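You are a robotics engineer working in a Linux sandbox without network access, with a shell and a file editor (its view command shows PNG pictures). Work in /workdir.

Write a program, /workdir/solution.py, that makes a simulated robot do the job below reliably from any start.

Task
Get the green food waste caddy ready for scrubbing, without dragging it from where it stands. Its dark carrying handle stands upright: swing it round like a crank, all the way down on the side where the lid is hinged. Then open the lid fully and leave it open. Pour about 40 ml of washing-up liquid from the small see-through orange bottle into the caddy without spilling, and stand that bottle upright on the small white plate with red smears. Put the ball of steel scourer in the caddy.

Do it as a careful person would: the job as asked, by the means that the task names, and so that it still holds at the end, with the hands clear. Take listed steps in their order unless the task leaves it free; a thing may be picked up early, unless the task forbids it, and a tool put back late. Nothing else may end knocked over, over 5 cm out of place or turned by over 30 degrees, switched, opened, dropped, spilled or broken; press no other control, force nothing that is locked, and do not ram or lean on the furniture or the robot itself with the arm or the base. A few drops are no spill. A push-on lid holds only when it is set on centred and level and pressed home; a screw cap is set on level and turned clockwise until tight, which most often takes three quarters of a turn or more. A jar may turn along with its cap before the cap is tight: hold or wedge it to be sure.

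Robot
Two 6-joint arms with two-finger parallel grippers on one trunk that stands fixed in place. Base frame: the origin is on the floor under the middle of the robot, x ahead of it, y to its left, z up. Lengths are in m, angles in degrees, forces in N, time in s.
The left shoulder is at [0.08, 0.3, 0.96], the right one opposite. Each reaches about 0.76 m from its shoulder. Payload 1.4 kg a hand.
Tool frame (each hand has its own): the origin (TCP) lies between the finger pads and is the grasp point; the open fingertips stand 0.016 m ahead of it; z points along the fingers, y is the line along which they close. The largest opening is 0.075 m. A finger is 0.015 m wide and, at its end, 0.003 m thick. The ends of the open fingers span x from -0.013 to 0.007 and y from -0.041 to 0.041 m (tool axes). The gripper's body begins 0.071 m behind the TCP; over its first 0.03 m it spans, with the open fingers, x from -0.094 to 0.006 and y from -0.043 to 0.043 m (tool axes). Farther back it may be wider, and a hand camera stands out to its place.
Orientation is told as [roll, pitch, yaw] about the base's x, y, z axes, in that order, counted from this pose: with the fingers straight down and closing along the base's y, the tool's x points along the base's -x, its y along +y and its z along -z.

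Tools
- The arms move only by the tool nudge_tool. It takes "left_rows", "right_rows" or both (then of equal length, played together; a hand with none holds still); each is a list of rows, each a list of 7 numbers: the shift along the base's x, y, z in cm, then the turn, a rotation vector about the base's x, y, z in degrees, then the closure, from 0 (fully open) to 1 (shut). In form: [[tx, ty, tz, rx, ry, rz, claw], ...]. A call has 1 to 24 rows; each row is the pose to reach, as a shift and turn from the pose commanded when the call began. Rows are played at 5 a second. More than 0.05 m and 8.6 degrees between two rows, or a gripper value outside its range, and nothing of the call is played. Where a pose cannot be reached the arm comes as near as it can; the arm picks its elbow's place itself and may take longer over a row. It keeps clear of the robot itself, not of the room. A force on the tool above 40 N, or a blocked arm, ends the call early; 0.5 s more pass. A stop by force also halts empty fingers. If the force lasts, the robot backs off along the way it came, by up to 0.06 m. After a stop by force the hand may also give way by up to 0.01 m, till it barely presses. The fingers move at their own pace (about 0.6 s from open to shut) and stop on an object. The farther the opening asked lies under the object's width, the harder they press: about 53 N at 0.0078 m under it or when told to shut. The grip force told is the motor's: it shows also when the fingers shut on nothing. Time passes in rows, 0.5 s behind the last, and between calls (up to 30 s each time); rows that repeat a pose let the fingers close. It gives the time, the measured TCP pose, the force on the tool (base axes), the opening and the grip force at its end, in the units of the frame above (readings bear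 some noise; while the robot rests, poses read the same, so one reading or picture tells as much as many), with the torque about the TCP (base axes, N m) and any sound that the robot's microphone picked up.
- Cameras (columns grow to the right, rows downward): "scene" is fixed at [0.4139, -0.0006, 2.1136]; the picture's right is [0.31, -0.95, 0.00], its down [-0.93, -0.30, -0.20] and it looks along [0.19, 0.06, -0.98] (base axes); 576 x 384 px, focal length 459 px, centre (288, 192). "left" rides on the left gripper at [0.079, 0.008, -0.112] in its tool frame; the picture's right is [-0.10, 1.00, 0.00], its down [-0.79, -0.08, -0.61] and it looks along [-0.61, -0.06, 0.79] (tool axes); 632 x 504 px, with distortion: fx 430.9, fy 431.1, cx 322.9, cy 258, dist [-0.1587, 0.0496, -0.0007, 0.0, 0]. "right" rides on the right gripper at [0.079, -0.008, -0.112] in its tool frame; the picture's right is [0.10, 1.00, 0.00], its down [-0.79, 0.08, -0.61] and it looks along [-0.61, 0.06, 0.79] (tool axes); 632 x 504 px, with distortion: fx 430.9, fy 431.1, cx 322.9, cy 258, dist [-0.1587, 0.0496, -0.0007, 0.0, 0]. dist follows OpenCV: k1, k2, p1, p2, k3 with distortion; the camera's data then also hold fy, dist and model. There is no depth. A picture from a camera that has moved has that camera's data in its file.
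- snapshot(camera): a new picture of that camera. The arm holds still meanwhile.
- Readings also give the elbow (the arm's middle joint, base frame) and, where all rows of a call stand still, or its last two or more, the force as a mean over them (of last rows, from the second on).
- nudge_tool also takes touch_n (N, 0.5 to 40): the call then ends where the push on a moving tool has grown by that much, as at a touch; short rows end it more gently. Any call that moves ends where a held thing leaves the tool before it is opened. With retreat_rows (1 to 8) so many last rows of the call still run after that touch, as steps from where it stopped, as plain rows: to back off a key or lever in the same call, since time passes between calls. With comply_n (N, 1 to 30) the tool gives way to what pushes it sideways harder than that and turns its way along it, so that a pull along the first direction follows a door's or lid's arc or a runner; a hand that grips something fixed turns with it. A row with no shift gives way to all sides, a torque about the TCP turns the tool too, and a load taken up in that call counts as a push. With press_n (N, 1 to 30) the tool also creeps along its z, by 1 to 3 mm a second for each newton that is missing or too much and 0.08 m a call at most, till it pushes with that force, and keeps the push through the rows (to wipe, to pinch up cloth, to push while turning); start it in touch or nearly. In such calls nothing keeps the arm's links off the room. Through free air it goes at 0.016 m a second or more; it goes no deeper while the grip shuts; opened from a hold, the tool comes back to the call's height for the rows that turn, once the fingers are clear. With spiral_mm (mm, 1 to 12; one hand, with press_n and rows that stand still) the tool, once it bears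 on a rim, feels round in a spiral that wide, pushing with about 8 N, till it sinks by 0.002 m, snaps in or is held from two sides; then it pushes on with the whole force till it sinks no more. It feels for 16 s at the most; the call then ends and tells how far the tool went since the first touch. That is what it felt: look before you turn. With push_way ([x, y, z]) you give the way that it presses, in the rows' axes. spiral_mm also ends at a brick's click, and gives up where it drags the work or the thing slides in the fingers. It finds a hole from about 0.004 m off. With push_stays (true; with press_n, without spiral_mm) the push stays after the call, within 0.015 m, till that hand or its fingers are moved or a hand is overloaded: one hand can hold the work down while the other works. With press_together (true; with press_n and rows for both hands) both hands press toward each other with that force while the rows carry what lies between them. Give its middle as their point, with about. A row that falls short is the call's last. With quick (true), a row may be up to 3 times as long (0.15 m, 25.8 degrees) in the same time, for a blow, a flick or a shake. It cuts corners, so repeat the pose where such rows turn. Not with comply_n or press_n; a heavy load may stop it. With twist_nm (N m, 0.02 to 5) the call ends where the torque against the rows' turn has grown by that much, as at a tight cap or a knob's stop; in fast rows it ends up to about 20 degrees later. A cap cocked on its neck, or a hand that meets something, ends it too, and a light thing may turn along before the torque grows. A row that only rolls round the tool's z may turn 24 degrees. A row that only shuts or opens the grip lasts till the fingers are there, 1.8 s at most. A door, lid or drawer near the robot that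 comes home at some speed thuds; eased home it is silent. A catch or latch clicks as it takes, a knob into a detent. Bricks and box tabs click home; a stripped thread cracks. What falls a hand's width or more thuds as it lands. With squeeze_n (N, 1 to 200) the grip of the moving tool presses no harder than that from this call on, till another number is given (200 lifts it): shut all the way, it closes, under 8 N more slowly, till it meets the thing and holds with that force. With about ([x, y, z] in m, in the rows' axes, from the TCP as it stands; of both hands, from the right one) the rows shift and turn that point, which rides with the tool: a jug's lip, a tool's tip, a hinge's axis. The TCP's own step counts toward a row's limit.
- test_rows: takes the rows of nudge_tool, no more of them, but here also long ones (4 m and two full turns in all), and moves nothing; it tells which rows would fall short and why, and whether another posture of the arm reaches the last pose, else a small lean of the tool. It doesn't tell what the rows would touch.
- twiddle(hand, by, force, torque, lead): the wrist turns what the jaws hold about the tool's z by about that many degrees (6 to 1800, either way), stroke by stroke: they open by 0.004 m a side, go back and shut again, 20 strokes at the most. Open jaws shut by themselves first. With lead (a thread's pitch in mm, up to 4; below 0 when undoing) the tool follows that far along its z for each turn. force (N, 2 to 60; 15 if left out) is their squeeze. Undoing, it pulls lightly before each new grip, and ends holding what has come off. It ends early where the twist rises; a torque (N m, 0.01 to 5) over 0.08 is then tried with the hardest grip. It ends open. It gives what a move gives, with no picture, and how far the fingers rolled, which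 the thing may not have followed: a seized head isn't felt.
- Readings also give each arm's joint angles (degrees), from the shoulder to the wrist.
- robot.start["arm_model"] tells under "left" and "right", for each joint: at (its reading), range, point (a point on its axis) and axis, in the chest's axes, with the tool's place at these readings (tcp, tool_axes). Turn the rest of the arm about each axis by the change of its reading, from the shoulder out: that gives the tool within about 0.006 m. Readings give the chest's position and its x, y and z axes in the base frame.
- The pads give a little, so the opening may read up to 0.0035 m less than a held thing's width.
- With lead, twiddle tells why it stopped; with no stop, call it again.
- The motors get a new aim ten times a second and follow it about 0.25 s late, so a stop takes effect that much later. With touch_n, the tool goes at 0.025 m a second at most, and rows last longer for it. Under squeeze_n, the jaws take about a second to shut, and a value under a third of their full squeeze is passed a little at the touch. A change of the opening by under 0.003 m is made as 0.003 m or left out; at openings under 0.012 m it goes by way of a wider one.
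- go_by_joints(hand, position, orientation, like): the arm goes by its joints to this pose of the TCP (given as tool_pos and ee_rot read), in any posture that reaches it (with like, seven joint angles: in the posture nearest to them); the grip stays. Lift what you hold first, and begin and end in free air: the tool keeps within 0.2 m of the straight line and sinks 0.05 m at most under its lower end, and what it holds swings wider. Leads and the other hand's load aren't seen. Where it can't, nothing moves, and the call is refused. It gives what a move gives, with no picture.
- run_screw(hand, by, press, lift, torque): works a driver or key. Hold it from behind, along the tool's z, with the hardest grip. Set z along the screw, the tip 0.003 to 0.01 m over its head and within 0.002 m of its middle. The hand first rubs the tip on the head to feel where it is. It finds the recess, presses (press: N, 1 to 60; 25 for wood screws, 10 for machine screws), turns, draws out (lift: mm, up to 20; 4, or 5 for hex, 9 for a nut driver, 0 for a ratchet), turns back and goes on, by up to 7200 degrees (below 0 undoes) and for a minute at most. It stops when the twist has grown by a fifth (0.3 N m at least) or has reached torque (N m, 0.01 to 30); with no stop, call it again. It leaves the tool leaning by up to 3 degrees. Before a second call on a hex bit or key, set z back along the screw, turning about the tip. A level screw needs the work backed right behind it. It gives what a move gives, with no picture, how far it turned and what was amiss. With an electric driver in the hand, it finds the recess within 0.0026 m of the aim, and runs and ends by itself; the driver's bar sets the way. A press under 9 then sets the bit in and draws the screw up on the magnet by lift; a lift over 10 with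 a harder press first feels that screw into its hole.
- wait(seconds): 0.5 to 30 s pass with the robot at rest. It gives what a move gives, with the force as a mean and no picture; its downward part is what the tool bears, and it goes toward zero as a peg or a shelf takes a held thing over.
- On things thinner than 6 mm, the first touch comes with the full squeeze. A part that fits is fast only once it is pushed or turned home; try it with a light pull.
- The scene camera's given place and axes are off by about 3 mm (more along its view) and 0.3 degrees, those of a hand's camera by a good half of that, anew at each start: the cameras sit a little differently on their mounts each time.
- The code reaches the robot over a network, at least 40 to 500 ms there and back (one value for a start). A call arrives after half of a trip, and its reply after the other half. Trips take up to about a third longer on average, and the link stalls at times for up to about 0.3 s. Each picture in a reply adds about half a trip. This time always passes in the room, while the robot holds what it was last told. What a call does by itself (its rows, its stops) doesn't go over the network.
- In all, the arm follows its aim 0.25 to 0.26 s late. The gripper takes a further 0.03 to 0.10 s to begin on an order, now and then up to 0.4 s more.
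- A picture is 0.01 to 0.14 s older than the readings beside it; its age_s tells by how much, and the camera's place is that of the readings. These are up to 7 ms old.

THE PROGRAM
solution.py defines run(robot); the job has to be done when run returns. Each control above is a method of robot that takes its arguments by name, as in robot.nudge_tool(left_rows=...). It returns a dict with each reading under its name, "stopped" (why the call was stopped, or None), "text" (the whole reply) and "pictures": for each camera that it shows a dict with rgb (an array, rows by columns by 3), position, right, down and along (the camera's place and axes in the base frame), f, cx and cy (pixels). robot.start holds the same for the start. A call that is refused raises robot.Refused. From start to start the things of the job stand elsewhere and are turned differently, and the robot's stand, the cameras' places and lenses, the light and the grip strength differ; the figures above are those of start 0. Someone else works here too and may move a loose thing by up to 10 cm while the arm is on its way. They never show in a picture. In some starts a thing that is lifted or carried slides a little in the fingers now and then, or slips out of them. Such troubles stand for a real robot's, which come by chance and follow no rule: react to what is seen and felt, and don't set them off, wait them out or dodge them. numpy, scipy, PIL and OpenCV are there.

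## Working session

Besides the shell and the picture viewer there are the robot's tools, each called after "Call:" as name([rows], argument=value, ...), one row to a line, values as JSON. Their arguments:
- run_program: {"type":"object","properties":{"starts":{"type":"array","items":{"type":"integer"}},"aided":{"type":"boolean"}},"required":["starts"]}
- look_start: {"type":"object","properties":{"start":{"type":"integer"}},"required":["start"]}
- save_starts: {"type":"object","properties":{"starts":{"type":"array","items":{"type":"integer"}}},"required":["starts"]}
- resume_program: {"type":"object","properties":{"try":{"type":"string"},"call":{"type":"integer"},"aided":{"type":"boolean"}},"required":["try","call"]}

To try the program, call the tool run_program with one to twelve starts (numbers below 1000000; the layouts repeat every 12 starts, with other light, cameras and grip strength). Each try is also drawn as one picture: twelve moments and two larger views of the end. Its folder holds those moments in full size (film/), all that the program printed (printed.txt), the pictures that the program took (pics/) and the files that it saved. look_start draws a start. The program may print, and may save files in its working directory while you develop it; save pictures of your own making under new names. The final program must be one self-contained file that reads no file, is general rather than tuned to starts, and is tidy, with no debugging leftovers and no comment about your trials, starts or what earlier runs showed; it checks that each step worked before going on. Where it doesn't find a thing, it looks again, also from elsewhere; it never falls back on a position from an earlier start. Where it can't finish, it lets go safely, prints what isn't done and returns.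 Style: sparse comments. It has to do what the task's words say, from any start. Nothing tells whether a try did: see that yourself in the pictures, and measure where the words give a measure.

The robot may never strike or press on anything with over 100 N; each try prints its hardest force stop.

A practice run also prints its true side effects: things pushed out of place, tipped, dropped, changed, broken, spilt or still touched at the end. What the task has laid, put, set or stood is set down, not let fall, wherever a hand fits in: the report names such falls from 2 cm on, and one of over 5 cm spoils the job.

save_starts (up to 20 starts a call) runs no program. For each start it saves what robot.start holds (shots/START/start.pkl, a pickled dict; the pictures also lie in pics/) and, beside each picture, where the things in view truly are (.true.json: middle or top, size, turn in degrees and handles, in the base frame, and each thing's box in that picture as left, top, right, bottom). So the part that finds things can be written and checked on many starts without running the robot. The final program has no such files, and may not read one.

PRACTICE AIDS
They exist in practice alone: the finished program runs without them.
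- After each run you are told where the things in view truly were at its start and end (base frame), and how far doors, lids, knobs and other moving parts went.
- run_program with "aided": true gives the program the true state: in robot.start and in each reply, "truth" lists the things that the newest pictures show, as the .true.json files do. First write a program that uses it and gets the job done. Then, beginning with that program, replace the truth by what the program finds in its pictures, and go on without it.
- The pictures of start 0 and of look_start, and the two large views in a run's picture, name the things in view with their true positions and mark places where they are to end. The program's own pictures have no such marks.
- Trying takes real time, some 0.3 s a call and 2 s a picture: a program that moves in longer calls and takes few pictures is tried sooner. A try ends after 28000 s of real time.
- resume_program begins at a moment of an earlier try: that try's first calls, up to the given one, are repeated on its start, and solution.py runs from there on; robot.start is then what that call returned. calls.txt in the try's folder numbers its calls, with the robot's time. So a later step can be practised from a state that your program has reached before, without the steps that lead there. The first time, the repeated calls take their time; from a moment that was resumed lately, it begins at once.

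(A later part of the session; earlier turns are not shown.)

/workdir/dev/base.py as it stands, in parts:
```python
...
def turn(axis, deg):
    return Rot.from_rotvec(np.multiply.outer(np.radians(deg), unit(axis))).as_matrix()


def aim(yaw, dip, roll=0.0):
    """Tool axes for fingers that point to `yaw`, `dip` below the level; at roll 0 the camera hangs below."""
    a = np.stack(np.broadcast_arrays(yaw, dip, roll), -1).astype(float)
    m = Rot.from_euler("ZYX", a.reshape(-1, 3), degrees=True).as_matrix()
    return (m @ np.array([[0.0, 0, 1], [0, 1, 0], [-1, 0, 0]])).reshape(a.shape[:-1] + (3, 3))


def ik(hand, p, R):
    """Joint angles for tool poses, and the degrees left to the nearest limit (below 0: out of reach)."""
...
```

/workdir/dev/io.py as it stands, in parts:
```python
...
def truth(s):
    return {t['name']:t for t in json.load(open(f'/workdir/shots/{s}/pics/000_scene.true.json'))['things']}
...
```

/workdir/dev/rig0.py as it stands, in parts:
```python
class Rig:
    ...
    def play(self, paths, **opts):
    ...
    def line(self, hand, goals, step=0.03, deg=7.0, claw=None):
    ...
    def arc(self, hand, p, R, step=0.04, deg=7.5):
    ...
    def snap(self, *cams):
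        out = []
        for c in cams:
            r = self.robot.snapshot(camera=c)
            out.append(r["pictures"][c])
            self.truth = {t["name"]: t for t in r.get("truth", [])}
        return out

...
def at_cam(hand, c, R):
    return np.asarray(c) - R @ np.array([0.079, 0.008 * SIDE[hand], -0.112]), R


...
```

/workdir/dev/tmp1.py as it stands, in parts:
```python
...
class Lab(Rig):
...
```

```bash
cd /workdir; cat dev/shape0.py dev/rig0.py dev/tmp1.py dev/e5.py dev/io.py dev/mont.py
```

```text
names='a0 b0 r0 a1 b1 r1 af bf rf zf al bl rl zl e ta tb hx hz hw ht hr'.split()
X0=np.array([.064,.052,.03,.076,.063,.035,.081,.068,.038,.149,.083,.070,.04,.171,.004,.035,.0775,.09,.104,.0065,.004,.012])
def cparts(x,ha=0):
    a0,b0,r0,a1,b1,r1,af,bf,rf,zf,al,bl,rl,zl,e,ta,tb,hx,hz,hw,ht,hr=x
    body=np.vstack([ring(a0-.002,b0-.002,r0-.002,0),ring(a0,b0,r0,0.003),ring(a1,b1,r1,zf)])
    fl=np.vstack([ring(af,bf,rf,zf),ring(af,bf,rf,.158)])
    lid=np.vstack([ring(al-e*k,bl-e*k,rl-e*k,z) for k,z in((.5,.1595),(0,.162),(0,zl-.006),(.3,zl-.002),(1,zl))])
    tab=np.vstack([box([-ta,-tb,.162],[ta,-.06,.165]),box([-ta+.002,-tb+.002,.16],[ta-.002,-.06,.167])])
    path=[(hx,-.004,1,0),(hx,hz-hr,1,0),(hx-.293*hr,hz-.293*hr,.707,.707),(hx-hr,hz,0,1)]
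    path+=[(-a,b,-c,d) for a,b,c,d in path[::-1]]
    sec=[np.array([[a-c*ht*k,y*hw,b-d*ht*k] for k,y in((0,.5),(0,-.5),(1,.5),(1,-.5),(.5,1),(.5,-1))]) for a,b,c,d in path]
    T=turn([-1,0,0],ha)
    return [body,fl,lid,tab]+[np.vstack(sec[i:i+2])@T.T+[0,0,.13] for i in range(7)]
def solve(J,r,w,e,sd,noise):
    H=J.T@(J*w[:,None])/noise**2+np.diag(1/sd**2)
    return np.linalg.solve(H,J.T@(w*r)/noise**2-e/sd**2),H
def track(v,parts,covers,pivot,sd,sigmas,e=None,step=5):
    e=np.zeros(6) if e is None else e.copy()
    for sg in sigmas:
        u=moved(v,pivot,e); E=Rot.from_rotvec(e[:3]).as_matrix()
        P,px,n,part=silhouette(u,parts,[(c-pivot)@E.T+pivot+e[3:] for c in covers],step)
        off,w=find_edges(v,px,n,part>=4,sg)
        J=np.stack([((moved(v,pivot,e+1e-4*d).pixels(P)-px)*n).sum(1)/1e-4 for d in np.eye(6)],1)
        d=np.zeros(6)
        for k in range(6):
            ww=w/(1+((off-J@d)/(sg*(0.5 if k>1 else 1.5)))**2)**2
            d,H=solve(J,off,ww,e,sd,max(1.5,sg*1.5))
        e+=d
    return e,(P,px,n,part,off,w,ww,H)
def overlay(v,info,sc=2):
    P,px,n,part,off,w,ww,H=info
    im=cv2.resize(255*(v.rgb/255)**.7,None,fx=sc,fy=sc,interpolation=cv2.INTER_CUBIC).clip(0,255).astype(np.uint8)
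    for a,b,k in zip(px,px+n*off[:,None],ww):
        cv2.circle(im,tuple(np.round((a+.5)*sc-.5).astype(int)),2,(255,0,0) if k>.3 else (0,0,255),-1)
    return im


class Rig:
    def __init__(self, robot):
        self.robot, self.now = robot, robot.start
        self.cmd = {h: self.pose(h) for h in SIDE}
        self.claw = {h: 0.0 for h in SIDE}

    def pose(self, hand):
        R = Rot.from_euler("xyz", self.now[hand + "_ee_rot"], degrees=True).as_matrix() @ DOWN
        return np.array(self.now[hand + "_tool_pos"], float), R

    def joints(self, hand):
        return np.delete(np.array(self.now[hand + "_joint angles"], float), 2)

    def play(self, paths, **opts):
        n = max(len(v) for v in paths.values())
        for i in range(0, n, 24):
            args, ends = {}, {}
            for h, path in paths.items():
                p0, R0 = self.cmd[h]
                part = [path[min(k, len(path) - 1)] for k in range(i, min(i + 24, n))]
                args[h + "_rows"] = [[*map(float, 100 * (p - p0)), *map(float, rotvec(R @ R0.T)), float(c)] for p, R, c in part]
                ends[h] = part[-1]
            self.now = self.robot.nudge_tool(**args, **opts)
            for h, (p, R, c) in ends.items():
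                self.cmd[h], self.claw[h] = (p, R), c
            if self.now["stopped"]:
                print("STOP", self.now["stopped"])
                for h in paths:
                    self.cmd[h] = self.pose(h)
                return False
        return True

    def line(self, hand, goals, step=0.03, deg=7.0, claw=None):
        p0, R0 = self.cmd[hand]
        c = self.claw[hand] if claw is None else claw
        out = []
        for p, R in goals:
            p = np.asarray(p, float)
            w = rotvec(R @ R0.T)
            n = int(max(1, np.ceil(np.linalg.norm(p - p0) / step), np.ceil(np.linalg.norm(w) / deg)))
            out += [(p0 + (p - p0) * k / n, Rot.from_rotvec(w * k / n, degrees=True).as_matrix() @ R0, c) for k in range(1, n + 1)]
            p0, R0 = p, R
        return out

    def arc(self, hand, p, R, step=0.04, deg=7.5):
        q0, (q1, room) = ik(hand, *self.cmd[hand])[0], ik(hand, np.asarray(p, float), R)
        if room < 0: print("unreachable", hand, p, q1)
        P, Rs, _ = fk(hand, np.linspace(q0, q1, 100))
        cost = np.maximum(np.linalg.norm(np.diff(P, axis=0), axis=1) / step,
                          np.linalg.norm(rotvec(Rs[1:] @ Rs[:-1].transpose(0, 2, 1)), axis=1) / deg)
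        s = np.r_[0, np.cumsum(cost)]
        t = np.interp(np.linspace(0, s[-1], int(s[-1]) + 2)[1:], s, np.linspace(0, 1, 100))
        P, Rs, _ = fk(hand, q0 + t[:, None] * (q1 - q0))
        return [(a, b, self.claw[hand]) for a, b in zip(P, Rs)]

    def report(self, tag):
        for h in SIDE:
            p, R = self.pose(h)
            print(tag, h, "t", self.now["time_s"], "p", p, "err mm", np.round(1000 * (p - self.cmd[h][0]), 1), "deg", np.round(rotvec(R @ self.cmd[h][1].T), 1),
                  "F", self.now[h + "_contact_force"], "gap", self.now[h + "_finger_gap"])

    def go(self, hand, p, R, n=2):
        self.play({hand: self.arc(hand, p, R)})

    def snap(self, *cams):
        out = []
        for c in cams:
            r = self.robot.snapshot(camera=c)
            out.append(r["pictures"][c])
            self.truth = {t["name"]: t for t in r.get("truth", [])}
        return out

    def rise(self):
        self.play({h: self.line(h, [(np.array([0.29, self.cmd[h][0][1], 1.0]), aim(0, 88)), (np.array([0.33, self.cmd[h][0][1], 1.14]), aim(0, 55))]) if self.cmd[h][0][2] < 1 and self.cmd[h][0][0] < 0.35 else
                   self.line(h, [(np.array([0.33, self.cmd[h][0][1], 1.14]), aim(0, 55))]) for h in SIDE})


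def at_cam(hand, c, R):
    return np.asarray(c) - R @ np.array([0.079, 0.008 * SIDE[hand], -0.112]), R


def tr(g):
    T = {t["name"]: t for t in g.now.get("truth", [])}
    c = T.get("food waste caddy", {})
    return "handle %s lid %s caddy %s %s tilt %s %s" % (T.get("food waste caddy handle", {}).get("now"), T.get("food waste caddy lid", {}).get("now"), c.get("centre"), c.get("yaw"), c.get("tilt"), [k + ":" + str(v) for k, v in g.now.items() if "sound" in k or "heard" in k])


def cad_frame(robot):
    T = {t["name"]: t for t in robot.start["truth"]}
    l, h = T["food waste caddy lid"], T["food waste caddy handle"]
    v = unit(np.array(l["pivot"][:2]) - l["handles"][0][:2])
    return np.array([*h["pivot"][:2], 0.9]), np.array([[v[1], v[0], 0], [-v[0], v[1], 0], [0, 0, 1]])

XS = np.array([65.2,52.3,36.3,76.2,63.5,36.8,81.9,69.5,40.2,148,83.3,70.4,40.1,170.8,3.4,34.1,77,93.9,103.6,6.8,4.6,15.5])/1000
def fline(gap):
    V=np.array([(-43.8,1.33,-30),(-14.6,-.13,5),(-5.15,.08,15.9),(6.5,.08,15.9),(6.5,1.8,15.9),(6.5,7.05,-12.65),(6.5,15.1,-32)])/1000+[0,gap/2,0]
    P=[];T=[]
    for i,n in enumerate((24,8,8,0,24,12)):
        for t in (np.arange(n)+.7)/(n+.4): P.append(V[i]+t*(V[i+1]-V[i]));T.append(unit(V[i+1]-V[i]))
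    P=np.array(P);T=np.array(T)
    return np.vstack([P,P*[1,-1,1]]),np.vstack([T,-T*[1,-1,1]])
def ftrack(v,P,T,sigmas):
    e=np.zeros(6); piv=v.at; sd=np.array([.003]*3+[.002]*3)
    for sg in sigmas:
        u=moved(v,piv,e); px=u.pixels(P); n=unit((u.pixels(P+1e-4*T)-px)[:,::-1]*[1,-1])
        off,w=find_edges(v,px,n,np.ones(len(P),bool),sg)
        J=np.stack([((moved(v,piv,e+1e-4*d).pixels(P)-px)*n).sum(1)/1e-4 for d in np.eye(6)],1)
        d=np.zeros(6)
        for k in range(6):
            ww=w/(1+((off-J@d)/(sg*(0.5 if k>1 else 1.5)))**2)**2
            d,H=solve(J,off,ww,e,sd,max(1.5,sg*1.5))
        e+=d
    return e
class Lab(Rig):
    def setup(self, o, C):
        self.o, self.C = o, C
        self.e = {h: np.zeros(6) for h in SIDE}; self.mount = {}
    def look(self, h, ha=94):
        v = View(self.snap(h)[0]); v.img = v.balanced(); p, R = tool_of(v, h)
        if h not in self.mount:
            u = moved(v, v.at, np.zeros(6)); u.at = (v.at - p) @ R; u.R = R.T @ v.R
            self.mount[h] = ftrack(u, *fline(self.now[h + "_finger_gap"]), [10, 6, 4, 3, 2, 1.5])[3:]
            print("mount", u.at.round(4), self.mount[h].round(4))
        v.at = v.at + R @ self.mount[h]
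        e, info = track(v, [q @ self.C.T + self.o for q in cparts(XS, ha)], [q @ R.T + p for q in hand_parts(self.now[h + "_finger_gap"])], p, np.array([.05] * 3 + [.01] * 3), [24, 24, 16, 16, 10, 6, 6, 4, 3, 2, 1.5])
        self.e[h] = e
        print("look", h, "rot", np.degrees(e[:3]).round(1), "t", (e[3:] * 1000).round(1), "sd", (np.sqrt(np.diag(np.linalg.inv(info[7])))[3:] * 1000).round(1), "inl", np.mean(info[6] > .3).round(2))
    def true(self, h):
        p, R = self.pose(h)
        return p + self.e[h][3:], Rot.from_rotvec(self.e[h][:3]).as_matrix() @ R
    def tipto(self, h, q, R, tip, tries=2, step=0.008):
        E = Rot.from_rotvec(self.e[h][:3]).as_matrix()
        p = self.o + self.C @ q - R @ tip - self.e[h][3:]
        for k in range(tries):
            m, Rm = self.pose(h)
            err = p - m + R @ tip - E @ Rm @ tip if k else p - m
            if k and np.linalg.norm(err) < 0.0008: break
            assert ik(h, self.cmd[h][0] + err, E.T @ R)[1] > 0, ik(h, self.cmd[h][0] + err, E.T @ R)
            self.play({h: self.line(h, [(self.cmd[h][0] + err, E.T @ R)], step=step)})
    def where(self, h, tip):
        p, R = self.true(h)
        return ((p + R @ tip - self.o) @ self.C * 1000).round(1)


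def run(robot):
    np.set_printoptions(suppress=True)
    g = Lab(robot)
    h = "right"
    g.claw["left"] = 1.0
    p, R = g.pose(h)
    g.play({h: g.line(h, [(p + [-0.04, -0.12, 0.03], R)])})
    g.go(h, [0.42, -0.26, 1.12], aim(8, 38))
    b = np.array([0.587, -0.231, 0.96]); R = aim(8, 38); d = unit([np.cos(0.14), np.sin(0.14), 0])
    def goto(p, R, step=0.02):
        for k in range(2):
            g.play({h: g.line(h, [(g.cmd[h][0] + p - g.pose(h)[0], R)], step=step)})
    goto(b - 0.1 * d + [0, 0, 0.02], R); g.snap(h)
    goto(b - 0.055 * d, R)
    v = View(g.snap(h)[0]); v.img = v.balanced(); tp, tR = tool_of(v, h)
    r_, g_, b_ = np.moveaxis(v.img, 2, 0)
    m = ((r_ - b_) > 0.55 * r_) & (r_ > 60)
    row = 190; xs = np.nonzero(m[row])[0]; xs = xs[abs(xs - 322) < 110]
    ray = unit(v.rays(np.array([[xs.min(), row], [xs.max(), row]]))); mid = unit(ray.sum(0))
    c = v.at + mid * 0.19
    lat = (c - tp) @ tR[:, 1]; print("lat", lat, xs.min(), xs.max())
    goto(b - 0.055 * d + lat * tR[:, 1], R); g.snap(h)
    goto(b + lat * tR[:, 1], R, 0.01); g.snap(h)
    g.play({h: [(*g.cmd[h], 1.0)] * 3}, squeeze_n=25)
    print(g.now["right_finger_gap"], g.now["right_gripper_force"]); g.snap(h)
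    goto(b + [0, 0, 0.03], R); g.snap(h)
    lip = np.array([0, 0.0, 0.079])
    R1 = aim(15, 38); ax = -np.array([np.cos(0.26), np.sin(0.26), 0])
    def pose(t):
        T = turn(ax, t)
        return np.array([0.51, -0.005, 1.125 + 0.1 * max(0, 1 - t / 75)]) - T @ lip, T @ R1
    g.play({h: g.line(h, [(np.array([0.55, -0.2, 1.146]), R1), pose(0)]), "left": g.arc("left", *at_cam("left", [0.27, 0.12, 1.17], aim(-30, 48)))})
    g.snap(h, "left", "scene")
    print([t for t in g.truth.values() if "bottle" in t["name"] or t["name"] == "food waste caddy"])
    g.play({h: g.line(h, [pose(t) for t in range(0, 61, 5)])})
    for t in (65, 70, 73, 76, 79, 82, 85):
        print(t, ik(h, *pose(t))[1])
        g.play({h: g.line(h, [pose(t)])})
        g.snap(h, "left")
        print(g.now["time_s"], g.now.get("heard"), [(t["tilt"], t["centre"]) for t in g.truth.values() if "bottle" in t["name"]])
    g.now = robot.wait(seconds=3); g.snap(h, "left")
    g.play({h: g.line(h, [pose(t) for t in range(80, -1, -5)])})
    g.snap(h, "left", "scene")
    print([t for t in g.truth.values() if "bottle" in t["name"] or t["name"] == "food waste caddy"])
import json,glob,pickle
from PIL import Image
def load(f):
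    d=json.load(open(f[:-4]+'.json')); d['rgb']=np.array(Image.open(f).convert('RGB')); return d
def truth(s):
    return {t['name']:t for t in json.load(open(f'/workdir/shots/{s}/pics/000_scene.true.json'))['things']}
def cad_truth(s):
    t=truth(s%12); l=t['food waste caddy lid'];h=t['food waste caddy handle']
    v=np.array(l['pivot'][:2])-l['handles'][0][:2]
    return np.array(h['pivot'][:2]), (np.degrees(np.arctan2(v[1],v[0]))-90+t['food waste caddy']['yaw'])/2 if abs(np.degrees(np.arctan2(v[1],v[0]))-90-t['food waste caddy']['yaw'])<5 else (np.degrees(np.arctan2(v[1],v[0]))+270+t['food waste caddy']['yaw'])/2
np.set_printoptions(precision=4,suppress=True,linewidth=170)
import sys,glob
from PIL import Image, ImageDraw
# usage: mont.py cols scale files...
cols=int(sys.argv[1]); sc=float(sys.argv[2]); fs=sys.argv[3:]
ims=[]
for f in fs:
    im=Image.open(f).convert('RGB')
    if ('left' in f or 'right' in f) and 'pics' in f: im=im.rotate(180)
    im=im.resize((int(im.width*sc),int(im.height*sc)),Image.BICUBIC)
    ImageDraw.Draw(im).text((3,3),'/'.join(f.split('/')[-3::2]),fill=(255,255,0)); ims.append(im)
w=max(i.width for i in ims);h=max(i.height for i in ims)
W=Image.new('RGB',(w*cols,h*((len(ims)+cols-1)//cols)))
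for k,i in enumerate(ims): W.paste(i,(w*(k%cols),h*(k//cols)))
W.save('/workdir/m.png')
```

Call:
resume_program(try="006_start11", call=86, aided=true)

```text
start 11: the program ran to its end; ended at 133 s after 52 calls; force stops 0; side effects: soap bottle tipped; soap bottle is still touched; picture: runs/009_start11/film.png
truly, at the start (base frame, m): food waste caddy handle middle [0.513, 0.016, 1.105], turned to 0.0 degrees (shut -94.0, open 94.0); food waste caddy lid middle [0.512, 0.015, 1.065], turned to -0.0 degrees (shut 0.0, open 108.0); washing-up liquid bottle middle [0.587, -0.231, 0.969], turned -161.0 degrees; food waste caddy middle [0.512, 0.016, 0.979], turned -6.0 degrees; side plate middle [0.419, -0.277, 0.91], turned 176.0 degrees; steel scourer middle [0.492, 0.201, 0.912], turned 137.0 degrees
truly, at the end (base frame, m): food waste caddy handle middle [0.525, 0.098, 1.023], turned to -94.0 degrees (shut -94.0, open 94.0); food waste caddy lid middle [0.53, 0.129, 1.121], turned to 108.0 degrees (shut 0.0, open 108.0); washing-up liquid bottle middle [0.505, 0.044, 1.12], turned -156.0 degrees; food waste caddy middle [0.51, 0.022, 0.983], turned -11.0 degrees; side plate middle [0.419, -0.277, 0.91], turned 176.0 degrees; powder lid middle [0.717, -0.195, 1.124], turned -18.0 degrees; scouring powder canister middle [0.717, -0.195, 1.013], turned -18.0 degrees; soap pump middle [0.703, -0.296, 1.056], slid to -0.0 (shut 0.0, open 0.009); clear soap dispenser middle [0.708, -0.291, 0.972], turned -70.0 degrees
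truly, parts that move: food waste caddy handle turns from -94 (shut) to 94 (open) degrees: 0 at the start, -94 to 0 on the way, -94 at the end; food waste caddy lid turns from 0 (shut) to 108 (open) degrees: -0 at the start, -0 to 108 on the way, 108 at the end; soap pump slides from 0 (shut) to 9 (open) mm: -0 at the start, -0 to -0 on the way, -0 at the end
lat 0.008052850011091088 287 390
0.0666 23.3
[{'name': 'washing-up liquid bottle', 'centre': [0.51, 0.001, 1.132], 'size': [0.068, 0.067, 0.139], 'yaw': -140.0, 'tilt': 4, 'foot_top_z': [1.06, 1.204]}, {'name': 'food waste caddy', 'centre': [0.509, 0.019, 0.979], 'size': [0.166, 0.14, 0.158], 'yaw': -10.0, 'tilt': 0, 'foot_top_z': [0.9, 1.058]}]
65 27.92064629835113
118.7 None [(13, [0.517, -0.006, 1.119])]
70 25.57740312154573
119.7 None [(13, [0.517, -0.006, 1.119])]
73 24.34313944867759
120.6 None [(13, [0.517, -0.006, 1.119])]
76 23.261142632649438
121.6 None [(13, [0.517, -0.006, 1.119])]
79 22.351704574082163
122.6 None [(13, [0.517, -0.006, 1.119])]
82 21.634724887857203
123.6 None [(13, [0.517, -0.006, 1.119])]
85 21.128076245288042
124.6 None [(13, [0.517, -0.006, 1.119])]
[{'name': 'washing-up liquid bottle', 'centre': [0.505, 0.044, 1.12], 'size': [0.068, 0.067, 0.139], 'yaw': -156.0, 'tilt': 67, 'foot_top_z': [1.054, 1.186]}, {'name': 'food waste caddy', 'centre': [0.51, 0.022, 0.983], 'size': [0.166, 0.14, 0.158], 'yaw': -11.0, 'tilt': 4, 'foot_top_z': [0.898, 1.067]}]
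```

View /workdir/runs/009_start11/film.png

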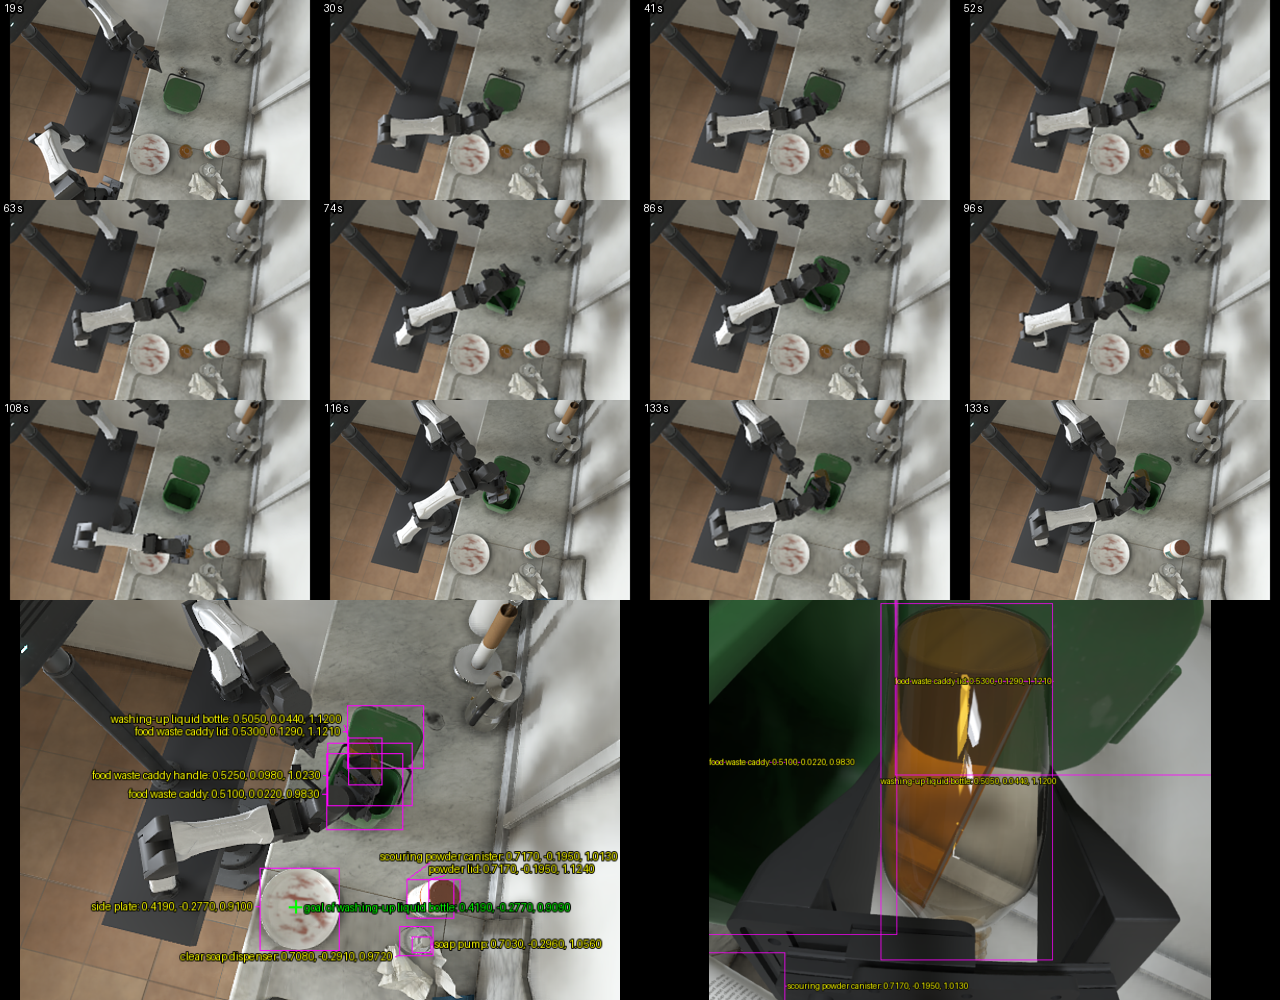

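```bash
cd /workdir; ls runs/009_start11/pics/*.png; cat runs/009_start11/calls.txt | tail -55 | cut -c1-150
```

```text
runs/009_start11/pics/112_right.png
runs/009_start11/pics/115_right.png
runs/009_start11/pics/118_right.png
runs/009_start11/pics/122_right.png
runs/009_start11/pics/124_right.png
runs/009_start11/pics/127_right.png
runs/009_start11/pics/130_right.png
runs/009_start11/pics/131_left.png
runs/009_start11/pics/132_scene.png
runs/009_start11/pics/135_right.png
runs/009_start11/pics/136_left.png
runs/009_start11/pics/138_right.png
runs/009_start11/pics/139_left.png
runs/009_start11/pics/141_right.png
runs/009_start11/pics/142_left.png
runs/009_start11/pics/144_right.png
runs/009_start11/pics/145_left.png
runs/009_start11/pics/148_right.png
runs/009_start11/pics/149_left.png
runs/009_start11/pics/151_right.png
runs/009_start11/pics/152_left.png
runs/009_start11/pics/154_right.png
runs/009_start11/pics/155_left.png
runs/009_start11/pics/157_right.png
runs/009_start11/pics/158_left.png
runs/009_start11/pics/161_right.png
runs/009_start11/pics/162_left.png
runs/009_start11/pics/163_scene.png
84 93.2 s nudge_tool
85 94.2 s nudge_tool
86 94.9 s nudge_tool
87 96.5 s nudge_tool
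88 99.8 s nudge_tool
89 102.0 s nudge_tool
90 102.8 s nudge_tool
91 102.8 s snapshot
92 104.0 s nudge_tool
93 104.8 s nudge_tool
94 104.8 s snapshot
95 105.7 s nudge_tool
96 106.4 s nudge_tool
97 106.5 s snapshot
98 108.3 s nudge_tool
99 109.0 s nudge_tool
100 109.1 s snapshot
101 110.9 s nudge_tool
102 111.0 s snapshot
103 111.9 s nudge_tool
104 112.9 s nudge_tool
105 113.0 s snapshot
106 116.1 s nudge_tool
107 116.1 s snapshot
108 116.2 s snapshot
109 116.3 s snapshot
110 117.9 s nudge_tool
111 118.7 s nudge_tool
112 118.8 s snapshot
113 118.8 s snapshot
114 119.7 s nudge_tool
115 119.7 s snapshot
116 119.8 s snapshot
117 120.6 s nudge_tool
118 120.7 s snapshot
119 120.8 s snapshot
120 121.6 s nudge_tool
121 121.6 s snapshot
122 121.8 s snapshot
123 122.6 s nudge_tool
124 122.7 s snapshot
125 122.8 s snapshot
126 123.6 s nudge_tool
127 123.7 s snapshot
128 123.8 s snapshot
129 124.6 s nudge_tool
130 124.6 s snapshot
131 124.7 s snapshot
132 128.3 s wait
133 128.5 s snapshot
134 128.6 s snapshot
135 132.6 s nudge_tool
136 132.6 s snapshot
137 132.8 s snapshot
138 132.8 s snapshot
```

```bash
cd /workdir; P=runs/009_start11/pics; python dev/mont.py 4 0.62 $P/112_right.png $P/118_right.png $P/122_right.png $P/124_right.png $P/127_right.png $P/130_right.png $P/131_left.png $P/135_right.png $P/136_left.png $P/155_left.png $P/154_right.png $P/162_left.png
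```

```text
(no output)
```

View /workdir/m.png

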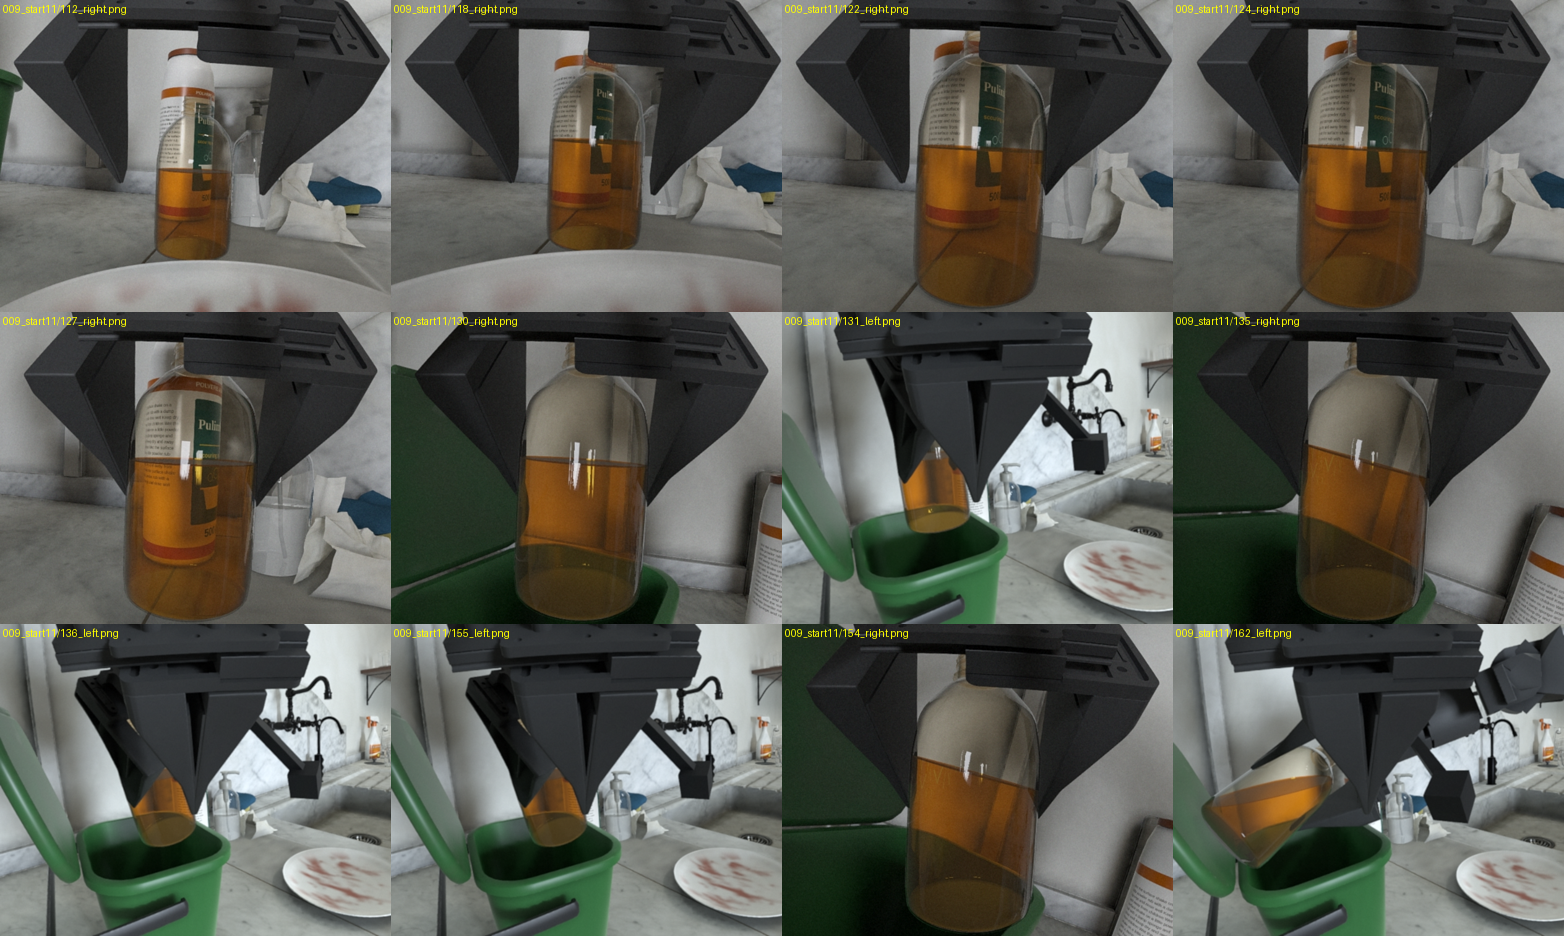

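```bash
cd /workdir; cat > solution.py <<'E'
def run(robot):
    print(robot.start["text"]); print([k for k in robot.start])
E
```

```text
(no output)
```

Call:
resume_program(try="009_start11", call=110)

```text
start 11: the program ran to its end; ended at 118 s after 0 calls; force stops 0; side effects: soap bottle is still touched; picture: runs/010_start11/film.png
truly, at the start (base frame, m): food waste caddy handle middle [0.513, 0.016, 1.105], turned to 0.0 degrees (shut -94.0, open 94.0); food waste caddy lid middle [0.512, 0.015, 1.065], turned to -0.0 degrees (shut 0.0, open 108.0); washing-up liquid bottle middle [0.587, -0.231, 0.969], turned -161.0 degrees; food waste caddy middle [0.512, 0.016, 0.979], turned -6.0 degrees; side plate middle [0.419, -0.277, 0.91], turned 176.0 degrees; steel scourer middle [0.492, 0.201, 0.912], turned 137.0 degrees
truly, at the end (base frame, m): food waste caddy handle middle [0.521, 0.089, 1.027], turned to -94.0 degrees (shut -94.0, open 94.0); food waste caddy lid middle [0.524, 0.11, 1.129], turned to 108.0 degrees (shut 0.0, open 108.0); washing-up liquid bottle middle [0.517, -0.006, 1.119], turned -140.0 degrees; food waste caddy middle [0.509, 0.017, 0.98], turned -10.0 degrees; side plate middle [0.419, -0.277, 0.91], turned 176.0 degrees; steel scourer middle [0.492, 0.201, 0.912], turned 137.0 degrees; powder lid middle [0.717, -0.195, 1.124], turned -18.0 degrees; scouring powder canister middle [0.717, -0.195, 1.013], turned -18.0 degrees; soap pump middle [0.703, -0.296, 1.056], slid to -0.0 (shut 0.0, open 0.009); clear soap dispenser middle [0.708, -0.291, 0.972], turned -70.0 degrees; crumpled paper towel middle [0.701, -0.367, 0.918], its own corners [[0.655, -0.313, 0.9], [0.757, -0.404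, 0.892], [0.775, -0.369, 0.9], [0.665, -0.304, 0.902]], 55% lying open
truly, parts that move: food waste caddy handle turns from -94 (shut) to 94 (open) degrees: 0 at the start, -94 to 0 on the way, -94 at the end; food waste caddy lid turns from 0 (shut) to 108 (open) degrees: -0 at the start, -0 to 108 on the way, 108 at the end; soap pump slides from 0 (shut) to 9 (open) mm: -0 at the start, -0 to -0 on the way, -0 at the end
time_s: 117.9
left_tool_pos: [0.3777, 0.0501, 1.1349]
left_ee_rot: [0.0, -40.2, -30.6]
left_contact_force: [-0.8, 1.3, -0.6]
left_moment: [-0.07, -0.06, -0.06]
left_finger_gap: 0.0
left_gripper_force: 44.5
left_joint angles: [39.9, 9.9, 0.0, 63.6, 66.6, 96.0, 7.1]
left_elbow: [0.1102, 0.2579, 1.22]
right_tool_pos: [0.5149, -0.0144, 1.1149]
right_ee_rot: [-19.7, -48.7, 32.2]
right_contact_force: [-0.9, -0.8, -4.1]
right_moment: [0.13, 0.03, 0.05]
right_finger_gap: 0.0666
right_gripper_force: 23.4
right_joint angles: [39.3, 38.9, 0.0, 32.1, 62.2, 115.0, 5.1]
right_elbow: [0.204, -0.1818, 1.166]
right hand out of reach, approached as far as the arm can: row 5 (row 5: the arm would meet the other arm; short by 0.007 m and 4.0 degrees)
right joints allow a turn about the tool's z of: [110.0, 0.0]
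chest position: [-0.0, 0.0001, 0.9602]
chest axes: [[1.0, 0.0, 0.0], [0.0, 1.0, -0.0001], [0.0, 0.0001, 1.0]]
['stopped', 'text', 'time_s', 'left_tool_pos', 'left_ee_rot', 'left_contact_force', 'left_moment', 'left_finger_gap', 'left_gripper_force', 'left_joint angles', 'left_elbow', 'right_tool_pos', 'right_ee_rot', 'right_contact_force', 'right_moment', 'right_finger_gap', 'right_gripper_force', 'right_joint angles', 'right_elbow', 'right hand out of reach, approached as far as the arm can', "right joints allow a turn about the tool's z of", 'chest position', 'chest axes', 'pictures', 'arm_model']
```

```bash
cd /workdir
python - <<'E'
import re
s=open('dev/rig0.py').read()
s=s.replace('''            if self.now["stopped"]:
                print("STOP", self.now["stopped"])''','''            if self.now["stopped"] or "out of reach" in self.now["text"]:
                print("STOP", self.now["stopped"], [l for l in self.now["text"].split("\\n") if "out of reach" in l])''')
open('dev/rig0.py','w').write(s)
E
cat > dev/e6.py <<'E'


def run(robot):
    np.set_printoptions(suppress=True)
    g = Lab(robot)
    h = "right"
    g.claw["left"] = 0.0; g.claw[h] = 1.0
    lip = np.array([0, 0.0, 0.079])
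    R1 = aim(15, 38); ax = -np.array([np.cos(0.26), np.sin(0.26), 0])
    def pose(t):
        T = turn(ax, t)
        return np.array([0.51, -0.005, 1.125 + 0.1 * max(0, 1 - t / 75)]) - T @ lip, T @ R1
    g.play({"left": g.arc("left", *at_cam("left", [0.2, 0.2, 1.17], aim(-33, 48)))})
    def goto(p, R, step=0.02):
        for k in range(2):
            g.play({h: g.line(h, [(g.cmd[h][0] + p - g.pose(h)[0], R)], step=step)})
    goto(*pose(0)); g.snap(h, "left")
    g.play({h: g.line(h, [pose(t) for t in range(0, 61, 5)])})
    for t in (65, 70, 73, 76, 79, 82, 85):
        print(t, ik(h, *pose(t))[1])
        g.play({h: g.line(h, [pose(t)])})
        g.snap(h, "left")
        print(g.now["time_s"], g.now.get("heard"), [(t["tilt"], t["centre"]) for t in g.truth.values() if "bottle" in t["name"]])
    g.now = robot.wait(seconds=3); g.snap(h, "left")
    g.play({h: g.line(h, [pose(t) for t in range(80, -1, -5)])})
    g.snap(h, "left", "scene")
    print([t for t in g.truth.values() if "bottle" in t["name"] or t["name"] == "food waste caddy"])
E
cat dev/base.py dev/vis0.py dev/vis1.py dev/shape0.py dev/rig0.py dev/tmp1.py dev/e6.py > solution.py
```

```text
(no output)
```

Call:
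resume_program(try="009_start11", call=106, aided=true)

```text
start 11: the program ran to its end; ended at 136 s after 34 calls; force stops 0; side effects: caddy tipped; caddy was pushed out of place; soap bottle is still touched; picture: runs/011_start11/film.png
truly, at the start (base frame, m): food waste caddy handle middle [0.513, 0.016, 1.105], turned to 0.0 degrees (shut -94.0, open 94.0); food waste caddy lid middle [0.512, 0.015, 1.065], turned to -0.0 degrees (shut 0.0, open 108.0); washing-up liquid bottle middle [0.587, -0.231, 0.969], turned -161.0 degrees; food waste caddy middle [0.512, 0.016, 0.979], turned -6.0 degrees; side plate middle [0.419, -0.277, 0.91], turned 176.0 degrees; steel scourer middle [0.492, 0.201, 0.912], turned 137.0 degrees
truly, at the end (base frame, m): food waste caddy handle middle [0.538, 0.2, 0.928], turned to -66.4 degrees (shut -94.0, open 94.0); food waste caddy lid middle [0.561, 0.267, 0.918], turned to 108.0 degrees (shut 0.0, open 108.0); washing-up liquid bottle middle [0.513, -0.001, 1.158], turned -141.0 degrees; food waste caddy middle [0.506, 0.109, 0.972], turned -20.0 degrees; side plate middle [0.419, -0.277, 0.91], turned 176.0 degrees; powder lid middle [0.717, -0.195, 1.124], turned -18.0 degrees; scouring powder canister middle [0.717, -0.195, 1.013], turned -18.0 degrees; soap pump middle [0.703, -0.296, 1.056], slid to -0.0 (shut 0.0, open 0.009); clear soap dispenser middle [0.708, -0.291, 0.972], turned -70.0 degrees
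truly, parts that move: food waste caddy handle turns from -94 (shut) to 94 (open) degrees: 0 at the start, -94 to 0 on the way, -66.4 at the end; food waste caddy lid turns from 0 (shut) to 108 (open) degrees: -0 at the start, -0 to 108 on the way, 108 at the end; soap pump slides from 0 (shut) to 9 (open) mm: -0 at the start, -0 to -0 on the way, -0 at the end
STOP None ["right hand out of reach, approached as far as the arm can: row 1 (row 1: the arm can't take that pose from this posture; short by 0.02 m and 3.0 degrees)"]
STOP None ["right hand out of reach, approached as far as the arm can: row 1 (row 1: the arm can't take that pose from this posture; short by 0.011 m and 2.0 degrees)"]
STOP None ["right hand out of reach, approached as far as the arm can: row 1 (row 1: the arm can't take that pose from this posture; short by 0.006 m and 1.0 degrees)"]
65 27.92064629835113
122.3 None [(64, [0.539, -0.055, 1.101])]
70 25.57740312154573
123.2 None [(69, [0.54, -0.059, 1.103])]
73 24.34313944867759
124.2 None [(72, [0.54, -0.059, 1.105])]
76 23.261142632649438
125.1 None [(75, [0.54, -0.058, 1.107])]
79 22.351704574082163
126.1 None [(78, [0.539, -0.062, 1.11])]
82 21.634724887857203
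127.0 None [(82, [0.539, -0.065, 1.114])]
85 21.128076245288042
128.0 None [(85, [0.539, -0.066, 1.122])]
STOP None ["right hand out of reach, approached as far as the arm can: row 17 (row 17: the arm can't take that pose from this posture; short by 0.007 m and 2.0 degrees)"]
[{'name': 'washing-up liquid bottle', 'centre': [0.513, -0.001, 1.158], 'size': [0.068, 0.067, 0.139], 'yaw': -141.0, 'tilt': 3, 'foot_top_z': [1.087, 1.23]}, {'name': 'food waste caddy', 'centre': [0.506, 0.109, 0.972], 'size': [0.166, 0.14, 0.158], 'yaw': -20.0, 'tilt': 74, 'foot_top_z': [0.881, 1.063]}]
```

```bash
cd /workdir; P=runs/011_start11/pics; ls $P/*.png | tr '\n' ' '; python dev/mont.py 4 0.62 $(ls $P/*_left.png | sed -n '1,3p;5p;7,10p') $(ls $P/*_right.png | sed -n '2p;6p;9,10p')
```

```text
runs/011_start11/pics/135_right.png runs/011_start11/pics/136_left.png runs/011_start11/pics/139_right.png runs/011_start11/pics/140_left.png runs/011_start11/pics/142_right.png runs/011_start11/pics/143_left.png runs/011_start11/pics/146_right.png runs/011_start11/pics/147_left.png runs/011_start11/pics/149_right.png runs/011_start11/pics/150_left.png runs/011_start11/pics/152_right.png runs/011_start11/pics/153_left.png runs/011_start11/pics/155_right.png runs/011_start11/pics/156_left.png runs/011_start11/pics/158_right.png runs/011_start11/pics/159_left.png runs/011_start11/pics/162_right.png runs/011_start11/pics/163_left.png runs/011_start11/pics/165_right.png runs/011_start11/pics/166_left.png runs/011_start11/pics/167_scene.png 
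```

View /workdir/m.png

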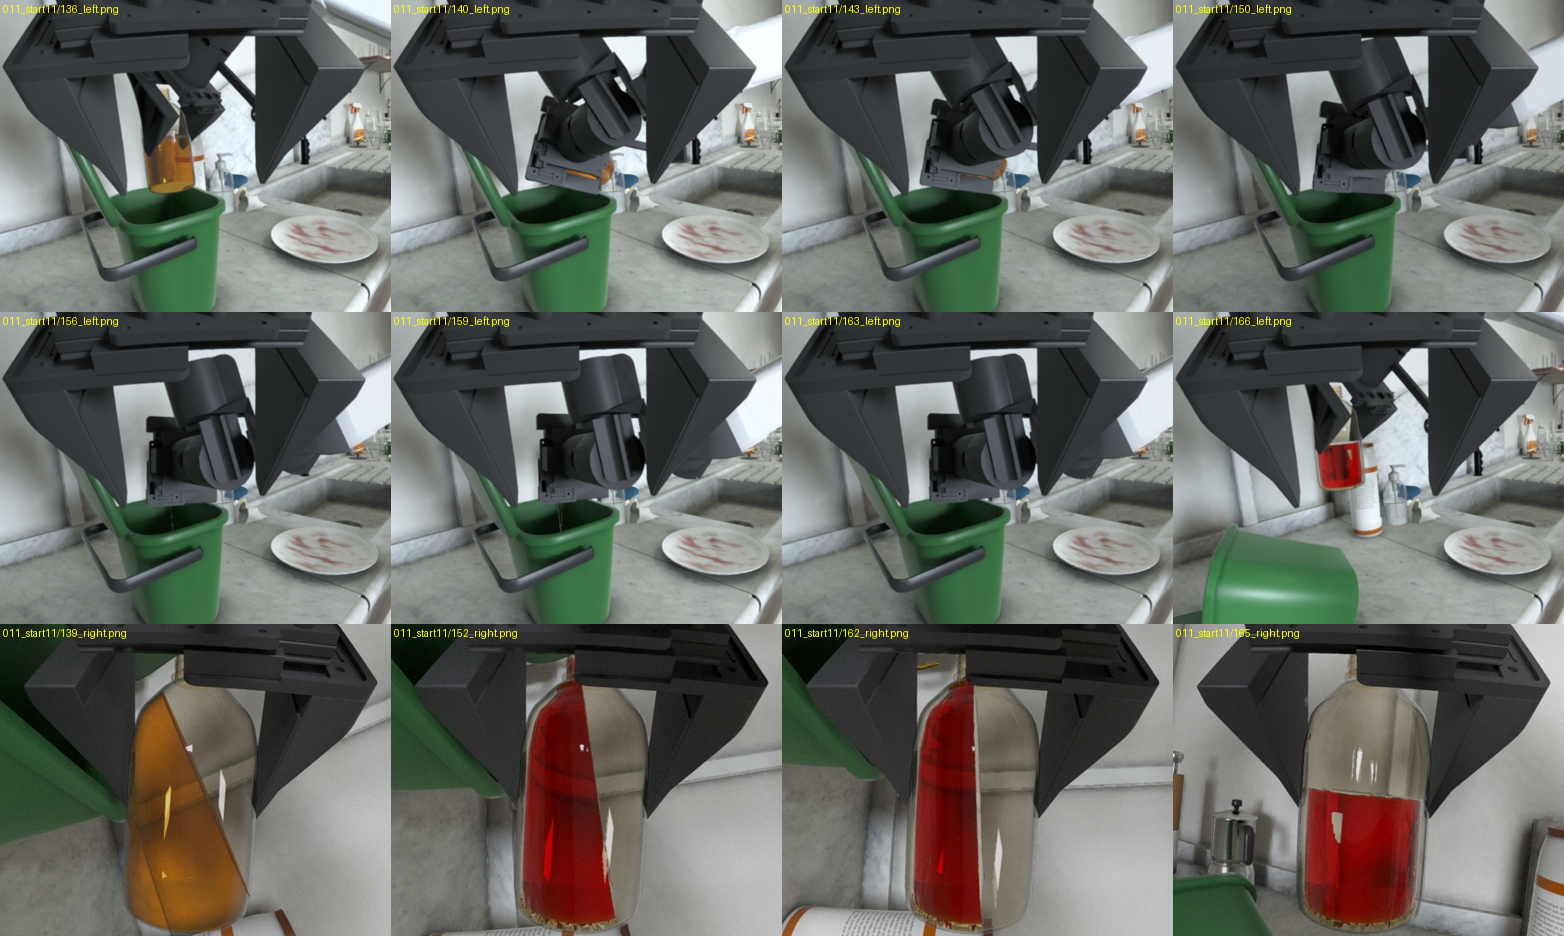

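```bash
cd /workdir; P=runs/011_start11/pics; python dev/mont.py 3 0.9 $P/142_right.png $P/146_right.png $P/149_right.png $P/155_right.png $P/158_right.png $P/165_right.png; ls runs/011_start11/film; cat runs/011_start11/calls.txt | tail -36 | head -40 | tr '\n' ';'
```

```text
00_94s.png
01_100s.png
02_100s.png
03_106s.png
04_112s.png
05_118s.png
06_118s.png
07_124s.png
08_132s.png
09_136s.png
10_136s.png
11_136s.png
105 113.0 s snapshot;106 116.1 s nudge_tool;107 117.2 s nudge_tool;108 118.0 s nudge_tool;109 118.7 s nudge_tool;110 118.8 s snapshot;111 118.9 s snapshot;112 119.7 s nudge_tool;113 122.3 s nudge_tool;114 122.3 s snapshot;115 122.4 s snapshot;116 123.2 s nudge_tool;117 123.3 s snapshot;118 123.4 s snapshot;119 124.2 s nudge_tool;120 124.2 s snapshot;121 124.3 s snapshot;122 125.1 s nudge_tool;123 125.2 s snapshot;124 125.3 s snapshot;125 126.1 s nudge_tool;126 126.2 s snapshot;127 126.3 s snapshot;128 127.0 s nudge_tool;129 127.1 s snapshot;130 127.2 s snapshot;131 128.0 s nudge_tool;132 128.1 s snapshot;133 128.2 s snapshot;134 131.9 s wait;135 132.0 s snapshot;136 132.1 s snapshot;137 136.1 s nudge_tool;138 136.2 s snapshot;139 136.3 s snapshot;140 136.4 s snapshot;
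```

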